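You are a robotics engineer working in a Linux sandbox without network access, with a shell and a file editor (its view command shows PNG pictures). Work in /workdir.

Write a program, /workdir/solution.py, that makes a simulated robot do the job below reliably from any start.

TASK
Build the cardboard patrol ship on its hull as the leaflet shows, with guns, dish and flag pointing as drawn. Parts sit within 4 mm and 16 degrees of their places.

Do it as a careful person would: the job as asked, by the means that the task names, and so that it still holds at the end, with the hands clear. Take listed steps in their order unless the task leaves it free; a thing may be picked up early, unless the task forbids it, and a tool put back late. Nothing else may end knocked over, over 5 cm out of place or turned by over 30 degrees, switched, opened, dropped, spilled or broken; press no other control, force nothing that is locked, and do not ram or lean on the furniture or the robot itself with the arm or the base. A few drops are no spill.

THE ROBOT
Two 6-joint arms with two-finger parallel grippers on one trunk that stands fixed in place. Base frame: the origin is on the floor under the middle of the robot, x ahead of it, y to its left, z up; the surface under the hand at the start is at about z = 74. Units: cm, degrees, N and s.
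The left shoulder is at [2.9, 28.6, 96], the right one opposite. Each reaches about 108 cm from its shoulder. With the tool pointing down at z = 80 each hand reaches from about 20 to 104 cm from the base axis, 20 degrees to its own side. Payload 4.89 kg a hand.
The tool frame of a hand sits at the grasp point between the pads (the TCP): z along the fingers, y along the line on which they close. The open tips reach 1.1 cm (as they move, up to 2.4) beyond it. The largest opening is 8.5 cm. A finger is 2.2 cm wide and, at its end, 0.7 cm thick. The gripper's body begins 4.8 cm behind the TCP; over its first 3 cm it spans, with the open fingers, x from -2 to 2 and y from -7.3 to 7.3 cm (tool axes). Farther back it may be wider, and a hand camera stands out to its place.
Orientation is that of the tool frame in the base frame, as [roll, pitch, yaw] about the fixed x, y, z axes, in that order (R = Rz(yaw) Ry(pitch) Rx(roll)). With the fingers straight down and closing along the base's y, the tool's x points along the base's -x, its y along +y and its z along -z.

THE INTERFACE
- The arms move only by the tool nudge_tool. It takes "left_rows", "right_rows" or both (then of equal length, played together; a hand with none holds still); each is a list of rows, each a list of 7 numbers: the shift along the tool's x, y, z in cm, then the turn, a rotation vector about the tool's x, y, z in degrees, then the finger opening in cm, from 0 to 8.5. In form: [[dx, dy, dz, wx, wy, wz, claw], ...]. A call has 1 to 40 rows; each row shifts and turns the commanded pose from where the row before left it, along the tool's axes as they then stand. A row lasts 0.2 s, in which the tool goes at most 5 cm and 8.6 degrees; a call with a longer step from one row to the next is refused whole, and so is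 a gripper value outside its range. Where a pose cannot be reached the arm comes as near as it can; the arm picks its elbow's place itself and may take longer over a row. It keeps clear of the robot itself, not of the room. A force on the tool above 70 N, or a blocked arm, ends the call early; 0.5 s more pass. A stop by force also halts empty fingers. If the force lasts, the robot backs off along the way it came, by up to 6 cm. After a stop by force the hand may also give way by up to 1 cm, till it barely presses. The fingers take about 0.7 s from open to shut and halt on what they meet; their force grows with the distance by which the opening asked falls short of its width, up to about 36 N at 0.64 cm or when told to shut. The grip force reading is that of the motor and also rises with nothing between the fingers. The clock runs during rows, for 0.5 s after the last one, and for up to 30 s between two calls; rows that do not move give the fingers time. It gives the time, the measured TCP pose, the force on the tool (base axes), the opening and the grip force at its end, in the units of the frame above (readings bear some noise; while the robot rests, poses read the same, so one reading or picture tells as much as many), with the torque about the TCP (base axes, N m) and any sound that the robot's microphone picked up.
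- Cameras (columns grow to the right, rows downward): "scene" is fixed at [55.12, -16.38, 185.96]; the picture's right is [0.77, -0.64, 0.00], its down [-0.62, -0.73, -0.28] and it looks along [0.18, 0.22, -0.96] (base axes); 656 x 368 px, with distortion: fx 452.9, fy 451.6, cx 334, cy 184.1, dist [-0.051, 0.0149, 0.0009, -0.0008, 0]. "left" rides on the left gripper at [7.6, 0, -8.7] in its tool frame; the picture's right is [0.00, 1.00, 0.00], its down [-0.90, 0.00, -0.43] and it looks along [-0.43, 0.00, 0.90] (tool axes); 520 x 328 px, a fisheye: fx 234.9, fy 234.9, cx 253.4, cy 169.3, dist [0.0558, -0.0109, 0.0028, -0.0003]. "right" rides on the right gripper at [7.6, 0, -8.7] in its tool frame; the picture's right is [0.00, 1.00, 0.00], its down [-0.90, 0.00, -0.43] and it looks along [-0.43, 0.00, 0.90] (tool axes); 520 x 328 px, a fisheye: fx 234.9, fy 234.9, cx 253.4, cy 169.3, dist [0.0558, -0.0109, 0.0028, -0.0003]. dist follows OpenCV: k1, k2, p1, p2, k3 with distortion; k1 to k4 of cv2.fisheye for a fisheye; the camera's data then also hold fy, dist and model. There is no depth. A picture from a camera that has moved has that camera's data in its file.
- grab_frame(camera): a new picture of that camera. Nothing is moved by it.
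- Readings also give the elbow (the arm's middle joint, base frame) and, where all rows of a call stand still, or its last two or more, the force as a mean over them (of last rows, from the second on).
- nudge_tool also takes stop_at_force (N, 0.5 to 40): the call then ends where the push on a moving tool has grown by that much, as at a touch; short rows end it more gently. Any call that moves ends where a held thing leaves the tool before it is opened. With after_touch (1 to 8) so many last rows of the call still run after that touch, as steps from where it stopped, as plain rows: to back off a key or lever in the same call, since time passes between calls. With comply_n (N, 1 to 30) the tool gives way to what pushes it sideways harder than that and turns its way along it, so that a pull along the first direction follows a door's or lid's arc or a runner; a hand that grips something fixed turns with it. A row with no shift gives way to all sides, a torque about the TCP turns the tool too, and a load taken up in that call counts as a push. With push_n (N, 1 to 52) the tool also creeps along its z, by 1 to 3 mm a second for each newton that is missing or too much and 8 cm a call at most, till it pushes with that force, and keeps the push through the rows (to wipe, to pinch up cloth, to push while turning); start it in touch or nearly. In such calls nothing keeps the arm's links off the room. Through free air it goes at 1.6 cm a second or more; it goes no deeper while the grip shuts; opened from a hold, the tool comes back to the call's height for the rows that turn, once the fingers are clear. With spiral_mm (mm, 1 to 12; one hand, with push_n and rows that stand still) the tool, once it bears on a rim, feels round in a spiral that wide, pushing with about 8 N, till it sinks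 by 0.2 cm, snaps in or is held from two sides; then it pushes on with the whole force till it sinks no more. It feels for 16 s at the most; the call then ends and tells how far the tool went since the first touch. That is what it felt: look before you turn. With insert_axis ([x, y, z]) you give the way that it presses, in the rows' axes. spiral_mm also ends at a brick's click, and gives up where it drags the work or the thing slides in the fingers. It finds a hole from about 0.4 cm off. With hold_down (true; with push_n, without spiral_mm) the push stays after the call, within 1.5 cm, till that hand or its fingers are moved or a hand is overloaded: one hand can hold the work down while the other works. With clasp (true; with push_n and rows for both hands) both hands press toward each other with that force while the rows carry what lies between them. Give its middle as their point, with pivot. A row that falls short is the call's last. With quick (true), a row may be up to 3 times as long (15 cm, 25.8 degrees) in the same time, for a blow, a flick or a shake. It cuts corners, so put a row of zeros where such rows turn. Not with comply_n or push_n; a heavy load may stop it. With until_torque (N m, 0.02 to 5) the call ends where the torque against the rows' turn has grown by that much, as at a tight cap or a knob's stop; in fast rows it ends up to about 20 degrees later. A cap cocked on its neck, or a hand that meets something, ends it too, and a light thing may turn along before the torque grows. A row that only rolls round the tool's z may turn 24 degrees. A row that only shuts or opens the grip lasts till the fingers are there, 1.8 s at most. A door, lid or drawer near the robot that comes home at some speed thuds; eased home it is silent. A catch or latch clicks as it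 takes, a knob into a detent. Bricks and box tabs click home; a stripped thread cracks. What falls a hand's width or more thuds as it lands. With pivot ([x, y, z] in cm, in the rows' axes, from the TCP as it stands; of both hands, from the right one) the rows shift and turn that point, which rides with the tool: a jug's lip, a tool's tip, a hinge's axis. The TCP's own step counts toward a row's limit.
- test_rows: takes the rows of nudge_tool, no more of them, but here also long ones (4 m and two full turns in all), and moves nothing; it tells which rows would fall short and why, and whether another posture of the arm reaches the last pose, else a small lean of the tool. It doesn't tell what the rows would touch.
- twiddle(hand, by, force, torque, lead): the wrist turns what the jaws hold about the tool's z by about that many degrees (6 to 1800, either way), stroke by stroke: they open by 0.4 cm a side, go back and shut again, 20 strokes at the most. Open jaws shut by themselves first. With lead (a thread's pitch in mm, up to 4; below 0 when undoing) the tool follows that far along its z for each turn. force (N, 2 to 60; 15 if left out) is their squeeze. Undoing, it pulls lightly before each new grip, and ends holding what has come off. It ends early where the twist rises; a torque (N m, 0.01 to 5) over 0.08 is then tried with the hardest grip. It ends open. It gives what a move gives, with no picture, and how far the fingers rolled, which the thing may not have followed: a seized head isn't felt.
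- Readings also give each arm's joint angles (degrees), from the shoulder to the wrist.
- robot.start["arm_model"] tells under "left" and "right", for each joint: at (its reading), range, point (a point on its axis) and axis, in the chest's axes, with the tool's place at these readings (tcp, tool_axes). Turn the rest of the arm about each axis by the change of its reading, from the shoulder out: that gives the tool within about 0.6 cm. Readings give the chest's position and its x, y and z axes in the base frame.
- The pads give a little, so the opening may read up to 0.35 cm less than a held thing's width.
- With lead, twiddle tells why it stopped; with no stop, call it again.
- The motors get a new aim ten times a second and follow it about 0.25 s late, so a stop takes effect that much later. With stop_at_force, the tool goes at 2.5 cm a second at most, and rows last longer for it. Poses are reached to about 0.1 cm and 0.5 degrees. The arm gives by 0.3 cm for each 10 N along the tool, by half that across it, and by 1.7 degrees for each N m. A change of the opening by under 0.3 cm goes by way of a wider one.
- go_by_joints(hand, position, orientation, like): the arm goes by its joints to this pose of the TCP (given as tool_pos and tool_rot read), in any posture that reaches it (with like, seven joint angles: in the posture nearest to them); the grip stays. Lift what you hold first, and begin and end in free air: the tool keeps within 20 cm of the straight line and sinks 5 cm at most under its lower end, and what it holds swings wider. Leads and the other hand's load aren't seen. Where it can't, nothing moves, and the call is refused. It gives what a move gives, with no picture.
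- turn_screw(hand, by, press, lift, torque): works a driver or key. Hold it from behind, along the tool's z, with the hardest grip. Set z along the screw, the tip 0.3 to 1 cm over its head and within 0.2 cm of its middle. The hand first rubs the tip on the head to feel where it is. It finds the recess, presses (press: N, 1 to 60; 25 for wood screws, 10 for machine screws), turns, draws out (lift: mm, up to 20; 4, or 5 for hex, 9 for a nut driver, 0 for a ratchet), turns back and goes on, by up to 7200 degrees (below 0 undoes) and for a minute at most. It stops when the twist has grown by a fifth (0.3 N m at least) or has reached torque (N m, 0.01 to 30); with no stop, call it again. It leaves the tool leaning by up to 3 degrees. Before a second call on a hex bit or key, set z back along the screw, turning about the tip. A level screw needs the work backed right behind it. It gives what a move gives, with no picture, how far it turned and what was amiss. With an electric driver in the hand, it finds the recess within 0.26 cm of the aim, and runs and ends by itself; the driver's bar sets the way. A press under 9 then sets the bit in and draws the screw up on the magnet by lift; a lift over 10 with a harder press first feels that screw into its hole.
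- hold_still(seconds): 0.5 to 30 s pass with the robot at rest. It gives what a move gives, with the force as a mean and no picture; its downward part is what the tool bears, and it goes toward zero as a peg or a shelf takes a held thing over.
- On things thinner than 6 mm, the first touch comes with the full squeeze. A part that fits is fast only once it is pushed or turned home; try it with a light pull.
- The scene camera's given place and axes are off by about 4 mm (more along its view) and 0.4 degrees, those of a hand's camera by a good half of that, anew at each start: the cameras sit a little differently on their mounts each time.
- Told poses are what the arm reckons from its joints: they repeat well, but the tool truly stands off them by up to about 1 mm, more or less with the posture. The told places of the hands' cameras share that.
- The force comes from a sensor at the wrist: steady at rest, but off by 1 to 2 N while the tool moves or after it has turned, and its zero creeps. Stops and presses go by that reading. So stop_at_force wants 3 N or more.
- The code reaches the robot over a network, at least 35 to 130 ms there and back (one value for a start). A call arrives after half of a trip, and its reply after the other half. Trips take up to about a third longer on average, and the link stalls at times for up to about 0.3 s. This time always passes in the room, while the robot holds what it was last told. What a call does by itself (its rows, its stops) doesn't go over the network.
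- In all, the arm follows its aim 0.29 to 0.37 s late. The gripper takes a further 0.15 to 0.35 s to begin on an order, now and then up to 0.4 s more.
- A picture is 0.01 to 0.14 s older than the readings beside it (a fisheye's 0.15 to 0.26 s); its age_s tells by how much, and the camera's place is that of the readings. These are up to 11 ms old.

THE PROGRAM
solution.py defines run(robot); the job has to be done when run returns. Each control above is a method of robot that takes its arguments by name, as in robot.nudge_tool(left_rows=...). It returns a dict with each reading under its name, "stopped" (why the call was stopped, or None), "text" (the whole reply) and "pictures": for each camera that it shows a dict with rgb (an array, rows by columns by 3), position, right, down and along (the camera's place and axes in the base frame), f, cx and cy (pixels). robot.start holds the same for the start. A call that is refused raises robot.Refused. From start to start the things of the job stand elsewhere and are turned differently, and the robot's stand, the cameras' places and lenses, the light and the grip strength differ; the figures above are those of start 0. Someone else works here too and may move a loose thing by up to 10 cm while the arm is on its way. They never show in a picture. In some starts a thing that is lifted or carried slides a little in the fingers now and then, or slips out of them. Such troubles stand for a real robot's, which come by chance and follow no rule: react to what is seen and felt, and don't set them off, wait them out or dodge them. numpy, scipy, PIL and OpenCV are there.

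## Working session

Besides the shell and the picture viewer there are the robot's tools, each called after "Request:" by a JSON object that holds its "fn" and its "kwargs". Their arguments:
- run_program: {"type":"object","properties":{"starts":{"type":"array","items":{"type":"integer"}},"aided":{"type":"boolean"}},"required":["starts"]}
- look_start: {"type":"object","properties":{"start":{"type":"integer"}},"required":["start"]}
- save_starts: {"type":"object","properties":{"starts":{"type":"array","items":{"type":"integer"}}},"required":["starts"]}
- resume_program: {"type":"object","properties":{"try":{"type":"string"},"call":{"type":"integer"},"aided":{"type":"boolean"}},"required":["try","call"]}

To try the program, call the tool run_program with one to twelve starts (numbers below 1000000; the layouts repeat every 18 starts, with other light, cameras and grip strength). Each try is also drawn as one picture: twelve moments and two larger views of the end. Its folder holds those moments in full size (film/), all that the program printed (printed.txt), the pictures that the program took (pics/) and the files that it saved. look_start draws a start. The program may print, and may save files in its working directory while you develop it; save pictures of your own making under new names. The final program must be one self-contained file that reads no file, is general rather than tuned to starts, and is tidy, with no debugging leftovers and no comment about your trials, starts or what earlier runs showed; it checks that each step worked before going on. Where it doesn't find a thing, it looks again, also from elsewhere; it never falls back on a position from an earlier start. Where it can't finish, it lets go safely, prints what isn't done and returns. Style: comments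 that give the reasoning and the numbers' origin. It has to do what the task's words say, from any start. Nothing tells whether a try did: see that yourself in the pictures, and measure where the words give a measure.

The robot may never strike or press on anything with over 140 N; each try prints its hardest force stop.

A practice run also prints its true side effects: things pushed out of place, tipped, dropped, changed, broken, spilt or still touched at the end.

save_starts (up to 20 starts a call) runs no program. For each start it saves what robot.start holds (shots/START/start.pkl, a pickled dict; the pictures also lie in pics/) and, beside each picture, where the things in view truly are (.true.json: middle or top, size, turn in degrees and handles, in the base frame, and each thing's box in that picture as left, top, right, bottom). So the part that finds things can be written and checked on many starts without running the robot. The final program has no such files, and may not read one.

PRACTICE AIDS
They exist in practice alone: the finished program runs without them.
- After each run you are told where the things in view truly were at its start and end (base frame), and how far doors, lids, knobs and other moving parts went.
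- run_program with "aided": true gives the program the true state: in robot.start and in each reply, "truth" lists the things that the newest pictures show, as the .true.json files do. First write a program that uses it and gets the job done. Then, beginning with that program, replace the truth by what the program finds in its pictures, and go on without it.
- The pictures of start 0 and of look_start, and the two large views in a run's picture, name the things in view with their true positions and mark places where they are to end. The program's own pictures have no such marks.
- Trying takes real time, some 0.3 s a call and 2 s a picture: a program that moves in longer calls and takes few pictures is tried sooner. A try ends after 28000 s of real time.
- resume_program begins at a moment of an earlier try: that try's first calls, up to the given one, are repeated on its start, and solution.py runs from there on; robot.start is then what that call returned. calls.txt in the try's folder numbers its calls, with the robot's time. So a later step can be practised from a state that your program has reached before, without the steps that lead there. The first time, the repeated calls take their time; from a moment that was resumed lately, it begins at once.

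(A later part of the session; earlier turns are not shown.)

```bash
cd /workdir && cat src/c_view.py src/d_fit.py src/e0_mat.py src/e1_find.py
```

```text
# ---------------------------------------------------------------------------
# Pictures
# ---------------------------------------------------------------------------


def camera_pose(picture):
    axes = np.array([picture["right"], picture["down"], picture["along"]], float).T
    return twist([*picture["position"], *Rotation.from_matrix(axes).as_rotvec()])


class View:
    """A hand camera's picture, with the hand as it stood."""

    def __init__(self, picture, hand):
        self.hand, self.told = hand, camera_pose(picture)
        self.covers = [Thing("fingers", finger_cover(round(hand.opening, 1)), hand.tool)]
        self.focal = np.array([picture["f"], picture.get("fy", picture["f"])], float)
        self.centre = np.array([picture["cx"], picture["cy"]], float)
        self.lens = np.r_[np.array(picture["dist"], float)[3::-1], 1.0]
        self.rgb = cv2.GaussianBlur(np.asarray(picture["rgb"], np.float32), (0, 0), 0.6)

    @property
    def camera(self):
        return self.told @ twist(self.hand.mount_error)

    @property
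    def eye(self):
        return self.camera[:3, 3]

    def project(self, points):
        q = apply(inverse(self.camera), points)
        r = np.hypot(q[..., 0], q[..., 1]) + 1e-12
        angle = np.minimum(np.arctan2(r, q[..., 2]), 1.6)
        scale = angle * np.polyval(self.lens, angle * angle) / r
        return q[..., :2] * scale[..., None] * self.focal + self.centre

    def rays(self, pixels):
        flat = (np.asarray(pixels, float) - self.centre) / self.focal
        r = np.linalg.norm(flat, axis=-1, keepdims=True) + 1e-12
        angle = r
        for _ in range(6):
            angle = r / np.polyval(self.lens, angle * angle)
        local = np.concatenate([flat * np.sin(angle) / r, np.cos(angle)], -1)
        return local @ self.camera[:3, :3].T

    def inside(self, pixels):
        """Within the frame and within the lens's circle, which ends near 1.1 rad."""
        rows, columns = self.rgb.shape[:2]
        u, v = pixels[..., 0], pixels[..., 1]
        lit = np.hypot(u - self.centre[0], v - self.centre[1]) < 1.06 * self.focal[0]
        return lit & (u > 3) & (u < columns - 4) & (v > 3) & (v < rows - 4)

    def sees(self, points, others):
        """Which points lie in the picture, hidden neither by the fingers nor by others."""
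        eye = self.eye
        rays, depth = unit(points - eye), np.linalg.norm(points - eye, axis=1)
        seen = self.inside(self.project(points))
        for other in [*self.covers, *others]:
            seen &= other.cast(eye, rays)[0] > depth - 0.15
        return seen

    def sample(self, pixels):
        grid = np.asarray(pixels, np.float32)
        grid = grid if grid.ndim == 3 else grid[None]
        out = cv2.remap(self.rgb, grid, None, cv2.INTER_CUBIC, borderMode=cv2.BORDER_REPLICATE)
        return out.reshape(np.shape(pixels)[:-1] + (3,))


# ---------------------------------------------------------------------------
# Fitting shapes to the edges in pictures
# ---------------------------------------------------------------------------

# How far a fit may move a thing: x, y, z in cm, then the turns about them in degrees.
ON_TABLE = (1.0, 1.0, 0.1, 0.3, 0.3, 15.0)
ANYHOW = (1.0, 1.0, 1.0, 15.0, 15.0, 15.0)

# log(r / g) and log(b / g) of the paints, in a picture balanced on the mat.
MAT_TINT = np.array([-0.24, 0.15])
TINTS = {"white": (-0.01, -0.01), "grey": (-0.06, 0.04), "green": (-1.25, -0.28),
         "yellow": (0.2, -1.25), "card": (0.16, -0.3), "deck": (0.15, -0.3),
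         "blue": (-0.19, 0.06), "red": (0.95, -0.1)}


class Edges:
    """The visible edge points of a thing in a view."""

    def __init__(self, thing, view, others, most=300):
        self.view = view
        eye = apply(inverse(thing.T), view.eye)
        pixel = np.linalg.norm(eye - thing.shape.middle) / view.focal[0]
        points, along = thing.shape.outline(eye, max(1.5 * pixel, 8 * thing.shape.radius / most))
        seen = view.sees(apply(thing.T, points), [o for o in others if o is not thing])
        self.points, self.along = points[seen], along[seen]
        self.share = seen.mean() if len(seen) else 0.0

    def measure(self, T, width):
        """Look across each edge, about width pixels far, for the likeliest colour step.

        Gives the points, how each edge moves in the picture with its point (px/cm),
        the step's offset in pixels, and a weight from 0 to 1.
        """
        points = apply(T, self.points)
        pixels, *moved = self.view.project(points + 1e-3 * np.eye(4, 3, -1)[:, None])
        motion = np.stack(moved - pixels, 2) / 1e-3
        tangent = unit(np.einsum("nij,nj->ni", motion, self.along @ T[:3, :3].T))
        normal = tangent[:, ::-1] * [-1, 1]
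        reach = math.ceil(4.5 * width)
        line = pixels[:, None] + 0.5 * np.arange(-reach - 1, reach + 2)[:, None] * normal[:, None]
        a, b = (self.view.sample(line + side * tangent[:, None]) for side in (-0.8, 0.8))
        colour = (a + b) / 2
        step = ((colour[:, 2:] - colour[:, :-2]) ** 2).sum(2)
        askew = ((a - b)[:, 1:-1] ** 2).sum(2) / 1.6 ** 2
        offsets = 0.5 * np.arange(-reach, reach + 1)
        # Grain and soft shadows make steps of up to about 5 grey levels a pixel.
        weight = step / (step + 3 * askew + 25) * np.exp(-0.5 * (offsets / width) ** 2)
        peak = (step[:, 1:-1] >= step[:, 2:]) & (step[:, 1:-1] > step[:, :-2])
        weight = weight[:, 1:-1] * peak
        row, best = np.arange(len(points)), weight.argmax(1)
        before, at, after = (np.sqrt(step[row, best + k]) for k in range(3))
        fine = np.clip(0.25 * (before - after) / (before - 2 * at + after - 1e-6), -0.5, 0.5)
        return (points, np.einsum("ni,nij->nj", normal, motion),
                offsets[best + 1] + fine, weight[row, best])


def fit(sightings, others=(), leeway=ON_TABLE, widths=(3, 2, 1.2, 0.9), axes=np.eye(3),
        calibrate=()):
    """Move things so that their edges meet the pictures' (Gauss-Newton).

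    sightings pairs each thing with its views; leeway holds along axes. The camera
    mounts of the hands in calibrate are corrected in the same fit.
    """
    spread = np.r_[leeway[:3], np.radians(leeway[3:])]
    mount_spread = np.r_[[0.15] * 3, np.radians([0.3] * 3)]
    stiffness = np.r_[np.tile(spread, len(sightings)), np.tile(mount_spread, len(calibrate))] ** -2
    moved = np.concatenate([np.zeros(6 * len(sightings))] + [h.mount_error for h in calibrate])
    for width in widths:
        edges = [[Edges(thing, view, others) for view in views] for thing, views in sightings]
        for _ in range(2):
            matrix, pull = np.diag(stiffness), -stiffness * moved
            for k, (thing, _) in enumerate(sightings):
                for e in edges[k]:
                    if not len(e.points):
                        continue
                    points, motion, offset, weight = e.measure(thing.T, width)
                    columns = [motion @ axes, np.cross(points - thing.middle, motion) @ axes]
                    index = np.arange(6) + 6 * k
                    if e.view.hand in calibrate:
                        camera = e.view.camera
                        columns += [-motion @ camera[:3, :3],
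                                    -np.cross(points - camera[:3, 3], motion) @ camera[:3, :3]]
                        slot = len(sightings) + calibrate.index(e.view.hand)
                        index = np.r_[index, np.arange(6) + 6 * slot]
                    rows = np.hstack(columns)
                    matrix[np.ix_(index, index)] += rows.T @ (rows * weight[:, None])
                    pull[index] += rows.T @ (weight * offset)
            change = np.linalg.solve(matrix, pull)
            moved += change
            for (thing, _), step in zip(sightings, change.reshape(-1, 6)):
                about = pose(thing.middle)
                about[:3, :3] = axes
                thing.T = about @ twist(step) @ inverse(about) @ thing.T
            for hand, error in zip(calibrate, moved.reshape(-1, 6)[len(sightings):]):
                hand.mount_error = error.copy()


def support(thing, views, others=()):
    """How much of the thing's outline the pictures show where it should be, 0 to 1."""
    edges = [Edges(thing, view, others) for view in views]
    weights = [e.measure(thing.T, 0.9)[3] for e in edges if len(e.points)]
    return sum(w.sum() for w in weights) / (sum(map(len, weights)) + 3)


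def refit(thing, views, others, leeway=ON_TABLE, spread=0.3):
    """Fit from nine starts, since a single fit can catch on an edge beside the right one."""
    others = [other for other in others if other is not thing]
    tries = [thing.at(shifted(thing.T, [x, y, 0]))
             for x, y in itertools.product((0, -spread, spread), repeat=2)]
    for attempt in tries:
        fit([(attempt, views)], others, leeway, (3, 1.6, 1))
    thing.T = max(tries, key=lambda attempt: support(attempt, views, others)).T


def tint(colours):
    logs = np.log(np.maximum(colours, 0) + 6)
    return logs[..., [0, 2]] - logs[..., 1:2]


def paints_seen(thing, views, others=()):
    """The median tint that the pictures show for each paint of the thing."""
    paints, tints = [np.zeros(0, str)], [np.zeros((0, 2))]
    for view in views:
        eye = view.eye
        corners = view.project(apply(thing.T, thing.shape.corners))
        pixels = np.stack(np.meshgrid(*np.linspace(corners.min(0), corners.max(0), 24).T), -1)
        pixels = pixels.reshape(-1, 2)
        rays = view.rays(pixels)
        dist, face = thing.cast(eye, rays)
        hit = np.flatnonzero(face >= 0)
        hit = hit[view.sees(eye + rays[hit] * dist[hit, None], [o for o in others if o is not thing])]
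        if len(hit):
            paints.append(thing.shape.paint[face[hit]])
            tints.append(tint(view.sample(pixels[hit])) - view.hand.cast)
    paints, tints = np.concatenate(paints), np.vstack(tints)
    return {p: np.median(tints[paints == p], 0) for p in TINTS if (paints == p).sum() > 5}


def best_views(point, views, others, count):
    """The nearest views that have a free sight of the point."""
    around = np.asarray(point) + [[0, 0, 0], [1, 1, 0], [1, -1, 0], [-1, 1, 0], [-1, -1, 0]]
    chosen = []
    for view in sorted(views, key=lambda v: np.linalg.norm(v.told[:3, 3] - point)):
        if len(chosen) < count and view.sees(around, others).sum() >= 3:
            chosen.append(view)
    return chosen


def likeness(thing, views, others=()):
    """The support, less what the colours speak against it."""
    penalty = 0.0
    for paint, seen in paints_seen(thing, views, others).items():
        # Shade and blur shift a tint by up to 0.2, and bleach a strong one by 40 %.
        allowed = 0.2 + 0.4 * np.linalg.norm(TINTS[paint])
        penalty = max(penalty, np.linalg.norm(seen - TINTS[paint]) - allowed)
    return support(thing, views, others) - penalty


def plane_grid(x0, x1, y0, y1, z, cell):
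    x, y = np.meshgrid(np.arange(x0, x1, cell), np.arange(y0, y1, cell), indexing="ij")
    return np.stack([x, y, np.full_like(x, z)], -1)


def find_mat(views, table):
    """The pose of the blue 35 x 70 cm cutting mat, or None."""
    cell = 0.5
    grid = plane_grid(10, 140, -80, 80, table, cell)
    votes, count = np.zeros((2,) + grid.shape[:2], np.float32)
    for view in views:
        seen = view.sees(grid.reshape(-1, 3), []).reshape(grid.shape[:2])
        colour = np.log(np.maximum(view.sample(view.project(grid)), 0) + 5)
        # Every camera has its own cast, so blue is judged against the warmest fifth of
        # the picture, the wood: log(b / r) is 0.7 higher on the mat, log(b / g) 0.36.
        cool = colour[..., 2:] - colour[..., :2]
        cool -= np.percentile(cool[seen], 20, axis=0)
        votes += seen & (cool[..., 0] > 0.5) & (cool[..., 1] > 0.24)
        count += seen
    blue = (2 * votes - count) / (count + 0.5)
    best, found = 0.7, None
    around = plane_grid(-44, 44.1, -44, 44.1, 0, cell)
    for yaw in np.arange(-20, 20.1, 1.0):
        local = np.abs(apply(pose(yaw=-yaw), around))
        out = np.maximum(local[..., 0] - 17.5, local[..., 1] - 35)
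        within, rim = out < 0, (out > 0) & (out < 2.5)
        score = cv2.filter2D(blue, -1, (within / within.sum() - rim / rim.sum()).astype(np.float32),
                             borderType=cv2.BORDER_CONSTANT)
        if score.max() > best:
            best, found = score.max(), pose(grid.reshape(-1, 3)[score.argmax()], yaw)
    print("mat", best)  #DEV
    return found


class EdgeVolume:
    """Where in space the pictures agree that a level edge runs, and in which direction.

    Each picture is laid on level planes one over the other. A real edge falls on the
    same cells in all pictures only in the plane of its own height, so the mat's lines,
    the grain of the wood and shadows drop out. Directions are kept as (cos, sin) of
    twice their angle, so that mere texture averages to nothing.
    """

    def __init__(self, views, area, table, cell):
        self.area, self.table, self.cell, self.layers = area, table, cell, {}
        self.size = plane_grid(*area, 0, cell).shape[:2]
        self.maps = [self.flatten(view) for view in views]
        # Edges on which all agree in the table's own plane are taken out of each picture.
        flat = cv2.merge(self.layer(0))
        for _, corner, image in self.maps:
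            shift = (np.array(area[::2]) - corner) / cell
            common = cv2.warpAffine(flat, np.array([[1, 0, shift[1]], [0, 1, shift[0]]]),
                                    image.shape[1::-1])
            strength = cv2.dilate(np.linalg.norm(common, axis=2), np.ones((3, 3)))
            agreed = strength * np.maximum((unit(common) * unit(image[..., :2])).sum(2), 0)
            image[..., :2] *= np.clip((0.55 - agreed) / 0.2, 0, 1)[..., None]
        self.layers = {}

    def flatten(self, view):
        eye = view.eye
        height = eye[2] - self.table
        coarse = 4 * self.cell
        half = coarse * round(1.15 * height / coarse)
        grid = plane_grid(-half, half - 0.01, -half, half - 0.01, -height, coarse) + eye
        count = 4 * len(grid)
        pixels = cv2.resize(view.project(grid).astype(np.float32), (count, count))
        seen = view.sees(grid.reshape(-1, 3), []).reshape(grid.shape[:2]).astype(np.float32)
        seen = cv2.erode(seen, np.ones((3, 3)), borderValue=0)
        seen *= (25 / np.linalg.norm(grid - eye, axis=2)) ** 2.5
        weight = cv2.resize(seen, (count, count))
        image = view.sample(pixels)
        dx, dy = (cv2.Sobel(image, cv2.CV_32F, *order, scale=0.125) for order in ((0, 1), (1, 0)))
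        xx, yy, xy = (np.einsum("ijk,ijk->ij", a, b) for a, b in ((dx, dx), (dy, dy), (dx, dy)))
        scale = weight / (cv2.dilate(xx + yy, np.ones((3, 3))) + 20)
        corner = grid[0, 0, :2] - 1.5 * self.cell
        return eye, corner, cv2.merge([(xx - yy) * scale, 2 * xy * scale, weight])

    def layer(self, level):
        if level not in self.layers:
            total = np.zeros(self.size + (3,), np.float32)
            for eye, corner, image in self.maps:
                scale = 1 - level * self.cell / (eye[2] - self.table)
                shift = (eye[:2] + (corner - eye[:2]) * scale - self.area[::2]) / self.cell
                total += cv2.warpAffine(image, np.array([[scale, 0, shift[1]], [0, scale, shift[0]]]),
                                        self.size[::-1])
            self.layers[level] = [total[..., k] / (total[..., 2] + 0.15) for k in (0, 1)]
        return self.layers[level]

    def search(self, name, rest, count, known):
        """The likeliest poses of a shape that lies as rest does, away from known things."""
        shape = SHAPES[name]
        period = PERIOD[name] if tilt_of(rest) < 1 else 360
        rest = shifted(rest, -apply(rest, shape.middle) * [1, 1, 0])
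        points, along = shape.outline(apply(inverse(rest), [0, 0, 300]), shape.radius / 16)
        points, along = apply(rest, points), along @ rest[:3, :3].T
        level = np.abs(along[:, 2]) < 0.6
        points, angle = points[level], 2 * np.arctan2(along[level, 1], along[level, 0])
        # Edges that run across the others count more, or any long line would score well.
        weight = 1 / (np.maximum(np.cos(angle[:, None] - angle), 0).mean(1) + 0.05)
        weight /= weight.sum()
        order = np.random.default_rng(0).choice(len(points), len(points), False, weight)
        points, angle, weight = points[order], angle[order], weight[order]
        layers = [self.layer(level) for level in np.rint(points[:, 2] / self.cell).astype(int)]
        radius = np.linalg.norm(points[:, :2], axis=1).max()
        pad = int(radius / self.cell) + 2
        rows, columns = self.size[0] - 2 * pad, self.size[1] - 2 * pad
        blank = np.zeros((rows, columns), np.float32)
        for thing in known:
            corners = (apply(thing.T, thing.shape.corners)[:, :2] - self.area[::2]) / self.cell - pad
            cv2.fillConvexPoly(blank, cv2.convexHull(corners[:, ::-1].astype(np.int32)), -1.0)
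        turns = math.ceil(math.radians(period) * radius / (1.3 * self.cell))
        found = []
        for yaw in np.arange(turns) * period / turns:
            cells = np.rint(apply(pose(yaw=yaw), points)[:, :2] / self.cell).astype(int) + pad
            terms = [(layer[k][i:i + rows, j:j + columns], -float(w * wave(a)))
                     for layer, (i, j), a, w in zip(layers, cells, angle + math.radians(2 * yaw), weight)
                     for k, wave in enumerate((math.cos, math.sin))]
            # 25 of the points are tried everywhere, the others at the best places only.
            score = blank.copy()
            for window, factor in terms[:50]:
                cv2.scaleAdd(window, factor, score, score)
            i, j = np.nonzero(score > np.quantile(score[::3, ::3], 0.99))
            score = score[i, j] + sum(w[i, j] * f for w, f in terms[50:])
            best = np.argsort(-score)[:40 * count]
            found.append(np.c_[score[best], i[best], j[best], np.full(len(best), yaw)])
        found, things = np.vstack(found), []
        while len(things) < count and len(found):
            score, i, j, yaw = found[found[:, 0].argmax()]
            x, y = (np.array([i, j]) + pad) * self.cell + self.area[::2]
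            things.append(Thing(name, shape, pose([x, y, self.table], yaw) @ rest))
            things[-1].vs = (len(things), score)  #DEV
            away = np.hypot(found[:, 1] - i, found[:, 2] - j) * self.cell > 0.5 + radius / 4
            found = found[away | (np.abs(wrap(found[:, 3] - yaw, period)) > 50)]
        return things
```

```bash
cd /workdir && cat src/f_arm.py src/g_bench.py
```

```text
# ---------------------------------------------------------------------------
# The arms
# ---------------------------------------------------------------------------

FINGERS_DOWN = np.diag([-1.0, 1.0, -1.0, 1.0])
WIDE = 8.5


def tool_pose(xyz, yaw=0.0, lean=(0.0, 0.0)):
    """Fingers down, turned by yaw, then leant by a level rotation vector (degrees)."""
    return twist([*xyz, *np.radians(lean), 0.0]) @ pose(yaw=yaw) @ FINGERS_DOWN


def yaw_and_lean(T):
    """The inverse of tool_pose."""
    axis = np.cross([0, 0, -1], T[:3, 2])
    lean = unit(axis)[:2] * math.degrees(math.atan2(np.linalg.norm(axis), -T[2, 2]))
    return yaw_of(inverse(twist([0, 0, 0, *np.radians(lean), 0])) @ T @ FINGERS_DOWN), lean


class Hand:
    """One arm's readings, the error of its camera's mount, and its reach."""

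    def __init__(self, name, start):
        self.name, self.side = name, 1 if name == "left" else -1
        self.mount_error, self.cast = np.zeros(6), np.zeros(2)
        self.read(start)
        self.aim, self.asked = self.tool, min(self.opening, WIDE)
        self.load = None        # the part in the fingers, posed in the tool frame
        if name in start.get("pictures", ()):  #DEV
            self.mount = inverse(self.tool) @ camera_pose(start["pictures"][name])  #DEV
        #FINAL self.mount = inverse(self.tool) @ camera_pose(start["pictures"][name])
        model = start["arm_model"][name]
        point = np.array(model["point"], float) + start["chest position"]
        tcp = np.array(model["tcp"], float) + start["chest position"]
        hinge, along = np.array(model["axis"][1]), np.array(model["tool_axes"][2])
        self.base = point[0]
        self.length = (tcp - point[5]) @ along
        wrist = tcp - along * self.length
        self.offset = (wrist - self.base) @ hinge
        self.links = [np.linalg.norm(np.cross(b - a, hinge)) for a, b in
                      ((point[1], point[3]), (point[3], point[4]), (point[4], wrist))]

    def read(self, reply):
        roll, pitch, yaw = reply[self.name + "_tool_rot"]
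        self.tool = pose(reply[self.name + "_tool_pos"], yaw, pitch, roll)
        self.opening = reply[self.name + "_gripper_width"]
        self.force = np.array(reply.get(self.name + "_mean force",
                                        reply[self.name + "_contact_force"]), float)
        self.moment = 100 * np.array(reply[self.name + "_moment"], float)      # N cm

    def posture(self, T):
        """The heading of the arm's plane, the elbow's bend (0: stretched or too far), the
        last joint's angle, and the two joints at the forearm's end."""
        wrist = T[:3, 3] - T[:3, 2] * self.length - self.base
        aside = max(-1.0, min(1.0, self.offset / math.hypot(*wrist[:2])))
        heading = math.atan2(wrist[1], wrist[0]) - math.asin(aside)
        hinge = np.array([-math.sin(heading), math.cos(heading), 0])
        upper, fore, short = self.links
        link = unit(np.cross(T[:3, 2], hinge))
        joint = wrist - link * short
        end = joint - hinge * self.offset
        bend = (end @ end - upper ** 2 - fore ** 2) / (2 * upper * fore)
        return (math.degrees(heading), math.degrees(math.acos(max(-1.0, min(1.0, bend)))),
                math.degrees(math.atan2(-link @ T[:3, 1], -link @ T[:3, 0])), self.base + [joint, end])

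    def reaches(self, T, least_bend=14.0):
        """Well within the ranges of the elbow (2 to 164) and of the last joint (175)."""
        _, bend, roll, _ = self.posture(T)
        return least_bend < bend < 152 and abs(roll) < 165

    def drawn_in(self, T):
        """The pose, drawn toward the arm's foot if it lies beyond the stretched arm."""
        while self.posture(T)[1] < 12:
            T = shifted(T, 0.5 * unit((self.base - T[:3, 3]) * [1, 1, 0]))
        return T

    def path(self, start, goal, step, count=1):
        """Poses along a straight line, turning the way round that the last joint allows."""
        ends = []
        for T in (start, goal):
            yaw, lean = yaw_and_lean(T)
            heading, _, roll, _ = self.posture(T)
            ends.append(np.r_[T[:3, 3], heading + roll + wrap(yaw - heading - roll), lean])
        change = ends[1] - ends[0]
        turn = abs(change[3]) + np.linalg.norm(change[4:])
        count = max(count, math.ceil(np.linalg.norm(change[:3]) / step), math.ceil(turn / 8.4))
        states = ends[0] + np.outer(np.arange(1, count + 1) / count, change)
        return [tool_pose(s[:3], s[3], s[4:]) for s in states]

    def rows(self, poses):
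        rows, last = [], self.aim
        for T in poses:
            step = untwist(inverse(last) @ T)
            rows.append([float(v) for v in (*step[:3], *np.degrees(step[3:]), self.asked)])
            last = T
        return rows


# ---------------------------------------------------------------------------
# What stands on the table, and ways through it
# ---------------------------------------------------------------------------

# The hull's sides are rounded; for keeping clear, its deck's outline is drawn down.
HULL_BULK = Shape([slab(DECK_OUTLINE, 2.0, DECK, "deck"), *SHAPES["hull"].solids[2:]])

# In the mat's frame: the A3 leaflet stands on the far edge and leans back by 30 degrees
# to the wall. The leaflets of the next places begin some 14 cm beside the mat.
ROOM = [Shape([(ring(16.5, 33, 21.3, 0, y) + ring(29.5, 33, 21.3, 26, y), "white", False)])
        for y in (-71, 0, 71)]
WALL = 33.0


class Bench:
    def __init__(self):
        self.table = 74.0       # as the task gives it; measured anew at the hull
        self.mat = self.ship = None
        self.loose = []
        self.mounted = []       # posed in the hull's frame

    def on_ship(self):
        return [part.at(self.ship.T @ part.T) for part in self.mounted]

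    def rebuild_ship(self):
        """The hull and all that sits on it are followed in the pictures as one shape."""
        self.ship.shape = Shape(SHAPES["hull"].solids + [
            (apply(part.T, points), paint, rounded)
            for part in self.mounted for points, paint, rounded in part.shape.solids])

    def things(self):
        return [self.ship, *self.loose]

    def obstacles(self, but=None):
        found = [Thing("leaflet", shape, self.mat) for shape in ROOM if self.mat is not None]
        if self.ship:
            found += [Thing("hull", HULL_BULK, self.ship.T), *self.on_ship()]
        return found + [part for part in self.loose if part is not but]

    def clearance(self, hand, T, opening, obstacles, enough, load=None):
        """How far the hand at T, its load and the forearm's end keep off everything."""
        body = Thing("hand", hand_bulk(round(opening, 1)), T)
        joints, radius = hand.posture(T)[3], 6.0
        upper = body.corners[body.shape.corners[:, 2] < -1]
        enough = min(enough, joints[:, 2].min() - radius - self.table, upper[:, 2].min() - self.table)
        if self.mat is not None:
            far = apply(inverse(self.mat), np.vstack([upper, joints + [radius, 0, 0]]))[:, 0].max()
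            enough = min(enough, WALL - far)
        if joints[:, 2].min() < self.table + 30:
            enough = min([enough] + [o.distance(joints).min() - radius for o in obstacles
                                     if o.corners[:, 2].max() + radius + enough > joints[:, 2].min()])
        enough = body.gap(obstacles, enough)
        return load.at(T @ load.T).gap(obstacles, enough) if load else enough

    def route(self, hand, goal):
        """Up, across and down, no higher than is needed to clear everything by 1.5 cm."""
        start, obstacles = hand.aim, self.obstacles()
        hanging = hand_bulk(round(hand.opening, 1)).corners
        hanging = np.vstack([hanging, hand.load.corners]) if hand.load else hanging
        hang = max(-(hanging @ T[2, :3]).min() for T in (start, goal))
        # The tallest loose part is 6.2 cm, and any of them may have been moved.
        lowest = max(start[2, 3], goal[2, 3], self.table + 7.5 + hang)
        for height in lowest + np.arange(0, 36, 2.0):
            a, b = (hand.drawn_in(shifted(T, [0, 0, height - T[2, 3]])) for T in (start, goal))
            if all(self.clearance(hand, T, opening, obstacles, 1.5, hand.load) >= 1.5
                   for opening in {round(hand.opening, 1), round(max(hand.opening, hand.asked), 1)}
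                   for T in [a, *hand.path(a, b, 2.5)]):
                break
        # The tool rests for a row at each corner, or it would cut it.
        legs = [(start, a, 3.0), (a, b, 4.8), (b, goal, 3.0)]
        return [T for p, q, step in legs if max(apart(p, q)) > 0.01
                for T in hand.path(p, q, step) + [q]] or [goal]


# ---------------------------------------------------------------------------
# Choosing a grip
# ---------------------------------------------------------------------------

Grip = namedtuple("Grip", "cost T width")       # T: the tool in the part's frame
Take = namedtuple("Take", "cost hand grip swing opening")
Plan = namedtuple("Plan", "cost take goal opening")


def upward(T):
    """Which way is up, in the frame of a part that lies at T."""
    return (0.0, 0.0, 1.0) if tilt_of(T) < 3 else tuple(T[2, :3].round(2))


@functools.cache
def grips(name, up, up_after, rim, most_lean):
    """The ways to pinch a part, best first. The tips stay off what it lies on, both now
    and where it goes; there, a rim that high may stand round it."""
    shape, found = SHAPES[name], []
    part, ups = Thing(name, shape, np.eye(4)), unit([up, up_after])
    floors = (shape.corners @ ups.T).min(0) + [0, rim]
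    for axis, width, face in PINCHES[name]:
        if np.abs(ups @ axis).max() > 0.35:
            continue
        middle = face.mean(0)
        # Poses are good to 0.15 cm: the tips keep 0.25 cm up, and more beside a tall part.
        lowest = floors + np.clip(0.22 * ((face @ ups.T).max(0) - floors), 0.25, 0.55)
        lowest += np.abs(ups @ axis) * (width / 2 + 1.2)
        body = hand_bulk(round(width + 0.5, 1))
        for lean in range(-most_lean, most_lean + 1, 10):
            z = twist([0, 0, 0, *axis * math.radians(lean)])[:3, :3] @ unit(axis * (axis @ ups[0]) - ups[0])
            x = np.cross(axis, z)
            leans = np.degrees(np.arccos(np.clip(-ups @ z, -1, 1)))
            if leans.max() > most_lean + 3:
                continue
            u, v = (face - middle) @ x, (face - middle) @ z
            for aside, back in itertools.product((0, 0.4, -0.4, 0.75, -0.75, 1.4, -1.4, 2.2, -2.2), (0, 1)):
                room = ups @ (middle + aside * x) - PAD * np.abs(ups @ x) - lowest
                depth = min((room / (-ups @ z)).min(), v.max() + 0.3) - back
                held = (np.abs(u - aside) < PAD) & (v < depth) & (v > depth - 3.7)
                area = 0.04 * held.sum()
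                if area < 0.5:
                    continue
                T = pose(middle + aside * x + (depth - tip_reach(width)) * z)
                T[:3, :3] = np.c_[x, axis, z]
                if Thing("hand", body, T).gap([part], 0.2) > 0.17:
                    off = math.hypot(u[held].mean(), v[held].mean()) + 0.3 * abs(aside) + back
                    cost = 1 / min(area, 2.5) + 0.8 * off + ((leans / 25) ** 2).sum()
                    found += [Grip(cost, T, width), Grip(cost, T @ pose(yaw=180), width)]
    return sorted(found, key=lambda grip: grip.cost)


def swung(part, swing):
    """The part's pose once the shutting fingers have swung it round by so many degrees."""
    middle = pose(apply(part.T, centre_of(part.name)))
    return middle @ pose(yaw=swing) @ inverse(middle) @ part.T


def access(bench, hand, T, width, obstacles, spares):
    """(cost, opening) for coming down to T with open fingers or leaving it, or None."""
    # More than 32 cm over on the other side, an arm would crowd the other one.
    if T[1, 3] * hand.side < -32 or not all(hand.reaches(shifted(T, [0, 0, up])) for up in (0, 6)):
        return None
    best = None
    for rank, spare in enumerate(spares):
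        opening = min(width + spare, WIDE)
        gap = wanted = min(0.6, spares[0] / 2 - 0.1)
        for rise in (0, 1.5, 3.5, 6, 9):
            if gap > 0.15:
                gap = bench.clearance(hand, shifted(T, [0, 0, rise]), opening, obstacles, gap)
        cost = 4 * (wanted - gap) + 0.1 * rank
        if gap > 0.15 and (best is None or cost < best[0]):
            best = cost, opening
        if gap == wanted or gap < -0.4:
            break
    return best


def takes(bench, hands, part, up_after, rim, most_lean, swings=(0,)):
    """Yields the grips that a hand can take where the part lies, likely good ones first.

    Where the arm can only just get there, the fingers may come askew by swing: the light
    part then turns into line as they shut.
    """
    obstacles, options = bench.obstacles(but=part) + [part], []
    for swing, hand in itertools.product(swings, hands):
        lying = swung(part, swing)
        extra = (swing / 15) ** 2 + max(0, -part.T[1, 3] * hand.side) / 40
        options += [(grip.cost + extra, hand, grip, swing, lying)
                    for grip in grips(part.name, upward(part.T), up_after, rim, most_lean)]
    for cost, hand, grip, swing, lying in sorted(options, key=lambda option: option[0]):
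        spares = (3.0, 2.2) if swing else (1.6, 1.0, 0.7)
        way = access(bench, hand, lying @ grip.T, grip.width, obstacles, spares)
        yield cost, way and Take(cost + way[0], hand, grip, swing, way[1])


def plan_leaving(bench, part, take, goal):
    hand, T = take.hand, goal @ take.grip.T
    way = access(bench, hand, T, take.grip.width, bench.obstacles(but=part) + [part.at(goal)], (1.0, 0.6))
    if way:
        rolls = [hand.posture(P)[2] for P in (hand.aim, part.T @ take.grip.T, T)]
        effort = np.abs(np.diff(rolls)).sum() / 900 + max(0, -goal[1, 3] * hand.side) / 40
        return Plan(take.cost + way[0] + effort, take, goal, way[1])


def plan_mounting(bench, hands, part, seat):
    """The best way to bring the part straight to its seat, or None."""
    if tilt_of(part.T) > 8:
        return None
    best, rim = None, 0.5 if part.name == "tube bundle" else 0.0
    for bound, take in takes(bench, hands, part, upward(seat), rim, 20):
        if bound > (best.cost - 0.15 if best else 4.5):
            break
        for turn in range(0, 360, PERIOD[part.name]) if take else ():
            plan = plan_leaving(bench, part, take, seat @ pose(yaw=turn))
            if plan and (best is None or plan.cost < best.cost):
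                best = plan
    return best


def free_spots(bench, hands, part):
    """Open places on or just before the mat that both hands reach with ease, near ones first."""
    spots = apply(bench.mat, plane_grid(-26, 11, -32, 33, 0, 2.0).reshape(-1, 3))
    spots[:, 2] = bench.table
    room = np.min([o.distance(spots + [0, 0, z]) for o in bench.obstacles(but=part) for z in (0.5, 3)], 0)
    far = np.max([np.linalg.norm((spots - hand.base)[:, :2], axis=1) for hand in hands], 0)
    room -= part.shape.radius
    cost = np.linalg.norm(spots - part.middle, axis=1) + 8 * np.maximum(4 - room, 0)
    cost += 3 * np.maximum(far - 86, 0) + 3 * np.maximum(np.abs(spots[:, 1]) - 22, 0)
    chosen = []
    for k in np.argsort(cost):
        if room[k] > 1 and len(chosen) < 6 and all(np.linalg.norm(spots[k] - s) > 7 for s in chosen):
            chosen.append(spots[k])
    return chosen


def plan_setting_down(bench, part, take, spots, rest, is_good):
    """A way to leave the taken part on the table, lying as rest does, where is_good says so."""
    for spot in spots:
        goals = [pose(spot, yaw) @ rest for yaw in range(0, 360, 30)]
        plans = filter(None, (plan_leaving(bench, part, take, goal) for goal in goals))
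        for plan in sorted(plans, key=lambda plan: plan.cost)[:5]:
            if is_good(plan.goal):
                return plan


def plan_relay(bench, hands, part, seat):
    """A way to set the part down where it can be taken better, or None."""
    def can_mount(goal):
        was, part.T = part.T, goal
        plan = plan_mounting(bench, hands, part, seat)
        part.T = was
        return plan is not None

    spots = free_spots(bench, hands, part)
    found = takes(bench, hands, part, upward(seat), 0.0, 60, (0, 15, -15, 30, -30))
    found = list(itertools.islice((take for _, take in found if take), 8))
    for take in sorted(found, key=lambda take: take.cost):
        plan = plan_setting_down(bench, part, take, spots, np.eye(4), can_mount)
        if plan:
            return plan
```

```bash
cd /workdir && cat src/h_rig.py src/i_scout.py
```

```text
# ---------------------------------------------------------------------------
# Moving and looking
# ---------------------------------------------------------------------------


class Trouble(Exception):
    """Something is not as it should be."""


class Rig:
    def __init__(self, robot):
        self.robot, self.bench = robot, Bench()
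        self.hands = [Hand(name, robot.start) for name in ("left", "right")]

    def play(self, paths, **options):
        """Lead each hand through its poses. Tells why the robot stopped early, if it did."""
        count = max(map(len, paths.values()))
        for first in range(0, count, 40):
            batch = {hand: (path + path[-1:] * count)[first:min(first + 40, count)]
                     for hand, path in paths.items()}
            rows = {hand.name + "_rows": hand.rows(path) for hand, path in batch.items()}
            reply = self.robot.nudge_tool(**rows, **options)
            for hand in self.hands:
                hand.read(reply)
            for hand, path in batch.items():
                # Rows go on from the last aim, but from the tool itself after a stop.
                hand.aim = hand.tool if reply["stopped"] else path[-1]
                log("   mv", hand.name[0], len(path), hand.tool[:3, 3], "e", hand.tool[:3, 3] - path[-1][:3, 3], apart(hand.tool, path[-1])[1], "F", hand.force, "M", hand.moment, "w", hand.opening, reply["stopped"] or "")  #DEV
            if reply["stopped"]:
                return reply["stopped"]
        return None

    def follow(self, paths, **options):
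        """A move through free air, with two rows of rest so that a picture can follow."""
        stopped = self.play({hand: path + path[-1:] * 2 for hand, path in paths.items()}, **options)
        for hand in paths:
            # Tools end 0.05 cm and 0.3 degrees off at random, so my record of the aim takes
            # over only a share of a small miss. A large one means that the record was wrong.
            miss = untwist(inverse(hand.aim) @ hand.tool)
            shift, turn = apart(hand.aim, hand.tool)
            hand.aim = hand.aim @ twist(miss * np.repeat([1 if shift > 0.2 else 0.4,
                                                          1 if turn > 0.9 else 0.2], 3))
            stopped = stopped or ("out of reach" if shift > 1.2 else None)
        if stopped:
            raise Trouble(f"a move ended early: {stopped}")

    def travel(self, hand, goal):
        """Go there over everything that stands in between, with the other arm out of the way."""
        other = self.hands[hand is self.hands[0]]
        rest = tool_pose([42, 60 * other.side, self.bench.table + 36])
        if apart(other.aim, rest)[0] > 1:
            self.follow({other: self.bench.route(other, rest)})
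        self.follow({hand: self.bench.route(hand, goal)})

    def glide(self, hand, goal, step=1.0, **options):
        self.follow({hand: hand.path(hand.aim, goal, step)}, **options)

    def fingers(self, hand, opening):
        hand.asked = float(np.clip(opening, 0, WIDE))
        self.play({hand: [hand.aim] * 3})

    def look(self, hand):
        view = View(self.robot.grab_frame(camera=hand.name)["pictures"][hand.name], hand)
        hand.tool = view.told @ inverse(hand.mount)
        return view


# ---------------------------------------------------------------------------
# Finding things
# ---------------------------------------------------------------------------


class Scout(Rig):
    def __init__(self, robot):
        super().__init__(robot)
        self.last_seen = {}     # where a part of each name went missing
        self.refuted = []       # finds that a closer look did not bear out

    def look_from(self, goals):
        """Both hands go straight to their goals, side by side, and take a picture each."""
        count = max(len(hand.path(hand.aim, goal, 4.8)) for hand, goal in zip(self.hands, goals))
        self.follow({hand: hand.path(hand.aim, goal, 4.8, count) for hand, goal in zip(self.hands, goals)})
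        return [self.look(hand) for hand in self.hands]

    def find_mat(self):
        views, bench = [], self.bench
        for x in (62, 45, 78):
            for y in (-11, 11):
                views += self.look_from([tool_pose([x, y + 25 * hand.side, bench.table + 40])
                                         for hand in self.hands])
            bench.mat = find_mat(views, bench.table)
            if bench.mat is not None:
                return views
        raise Trouble("the cutting mat is not to be seen")

    def sweep(self):
        """Pictures of the mat and all round it, from 25 cm up and some 14 cm apart."""
        views = []
        for row, x in enumerate((-35, -22.5, -10, 2.5, 15)):
            for y in (38, 22, 6) if row % 2 else (10, 26, 42):
                goals = []
                for hand in self.hands:
                    place = apply(self.bench.mat, [x, y - 24 + 24 * hand.side, 16])
                    place[0] = max(place[0], 36)
                    out = unit((place - hand.base) * [1, 1, 0])
                    poses = (tool_pose(place - out * back, 0, np.cross(out, [0, 0, 1])[:2] * min(15, 2 * back))
                             for back in itertools.count())
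                    goals.append(next(T for T in poses if hand.reaches(T, 25)))
                views += self.look_from(goals)
        return views

    def area(self, margin):
        x, y = self.bench.mat[:2, 3]
        return x - 33 - margin, x + 18 + margin, y - 37 - margin, y + 37 + margin

    def find_ship(self, views):
        bench = self.bench
        found = EdgeVolume(views, self.area(28), bench.table, 0.5).search("hull", np.eye(4), 3, [])
        for hull in found:
            fit([(hull, best_views(hull.middle, views, [], 8))], leeway=(1, 1, 1, 0.1, 0.1, 5),
                widths=(5, 3, 2))
        return max(found, key=lambda hull: support(hull, best_views(hull.middle, views, [], 8)))

    def balance(self, views):
        """Each camera's colour cast, from the mat's blue."""
        points = apply(self.bench.mat, plane_grid(-16, 16, -33, 33, 0, 1.0).reshape(-1, 3))
        for hand in self.hands:
            tints = [tint(view.sample(view.project(points)))[view.sees(points, [self.bench.ship])]
                     for view in views if view.hand is hand]
            hand.cast = np.median(np.vstack(tints), 0) - MAT_TINT

    def calibrate(self, hand, views):
        """A camera sits some 2 mm off its told place. Pictures from a hand that has turned
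        agree with each other only once that is corrected. The two arms differ from each
        other by up to 2 mm as well, so each is fitted to its own copy of the things."""
        bench, turned = self.bench, []
        above = bench.ship.T[:3, 3] + [0, 0, DECK + 7]
        for yaw in (-110, 0, 110):
            self.travel(hand, tool_pose(above, hand.posture(tool_pose(above))[0] + yaw))
            turned.append(self.look(hand))
        things = [thing.at(pose([*thing.T[:2, 3], bench.table], yaw_of(thing.T)))
                  for thing in bench.things() if np.linalg.norm(thing.middle - above) < 30]
        views = [view for view in views if view.hand is hand]
        fit([(thing, best_views(thing.middle, views, [], 4) + turned) for thing in things], things,
            (1, 1, 0.1, 0.1, 0.1, 5), (5, 3, 2, 1.2, 0.9), calibrate=[hand])
        log("cal", hand.name, hand.mount_error * [1, 1, 1, 57, 57, 57], things[0].T[:3, 3], support(things[0], turned))  #DEV

    def candidates(self, names, views, area, tumbled=False):
        """(score, part) for all that looks like one of the named parts, best first."""
        bench, found = self.bench, []
        volume = EdgeVolume(views, area, bench.table, 0.2)
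        for name in dict.fromkeys(names):
            for rest in rests(name) if tumbled else rests(name)[:1]:
                for part in volume.search(name, rest, 8 + 5 * names.count(name), bench.things()):
                    near = best_views(part.middle, views, [bench.ship], 8)
                    near = [view for view in near if view.hand is near[0].hand][:4]
                    fit([(part, near)], bench.things(), widths=(2.5, 1.2))
                    doubt = sum(0.1 for old in self.refuted if old.name == name
                                and np.linalg.norm(old.middle - part.middle) < 1)
                    found.append((likeness(part, near, bench.things()) - doubt, part))
        return sorted(found, key=lambda pair: -pair[0])

    def survey(self):
        bench = self.bench
        high = self.find_mat()
        views = self.sweep()
        bench.ship = self.find_ship(high + views)
        if abs(bench.ship.T[2, 3] - bench.table) > 0.5:     # more than the cameras can be off
            bench.table = bench.mat[2, 3] = bench.ship.T[2, 3]
        bench.ship.T[2, 3] = bench.table
        fit([(bench.ship, views)], leeway=(1, 1, 0.01, 0.1, 0.1, 5), widths=(5, 3, 2, 1.2),
            calibrate=self.hands)
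        self.balance(views)
        names = [step.name for step in LEAFLET]
        for score, part in self.candidates(names, views, self.area(15)):
            if score > 0.45 and part.name in names and part.gap(bench.loose, 0.1) > 0:
                names.remove(part.name)
                bench.loose.append(part)
                log("found", part.name, round(score, 2), part.middle, round(yaw_of(part.T)))  #DEV
        for hand in self.hands:
            self.calibrate(hand, views)

    def look_around(self, point):
        """Five pictures from above the point and from 9 cm to each side of it."""
        bench, views = self.bench, []
        hand = self.hands[bool(point[1] < 0)]
        hand.asked = WIDE
        for x, y in ((-7, -7), (-7, 7), (0, 0), (7, 7), (7, -7)):
            for height in range(13, 40, 2):
                goal = hand.drawn_in(tool_pose([max(point[0] + x + 5, 36), point[1] + y, bench.table + height]))
                if bench.clearance(hand, goal, WIDE, bench.obstacles(), 2.5) >= 2.5:
                    self.travel(hand, goal)
                    views.append(self.look(hand))
                    break
        return views

    def seek(self, name):
        """Look for a part round where it was last, and failing that over the whole table."""
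        point = self.last_seen.pop(name, None)
        for near in (True, False) if point is not None else (False,):
            if near:
                views, area = self.look_around(point), tuple(np.repeat(point[:2], 2) + [-20, 20, -20, 20])
            else:
                views, area = self.sweep(), self.area(20)
            found = self.candidates([name], views, area, tumbled=True)
            log("SEEK", name, near, [(round(s, 2), p.middle, round(tilt_of(p.T))) for s, p in found[:4]])  #DEV
            for score, part in found:
                if score > 0.5 and part.gap(self.bench.loose, 0.1) > -0.1:
                    self.bench.loose.append(part)
                    return part
        raise Trouble("it is nowhere to be seen")

    def lose(self, part, why):
        """Strike a part from what is known, so that it is looked for anew."""
        if part in self.bench.loose:
            self.bench.loose.remove(part)
        self.last_seen[part.name] = part.middle
        self.refuted.append(part)
        raise Trouble(why)
```

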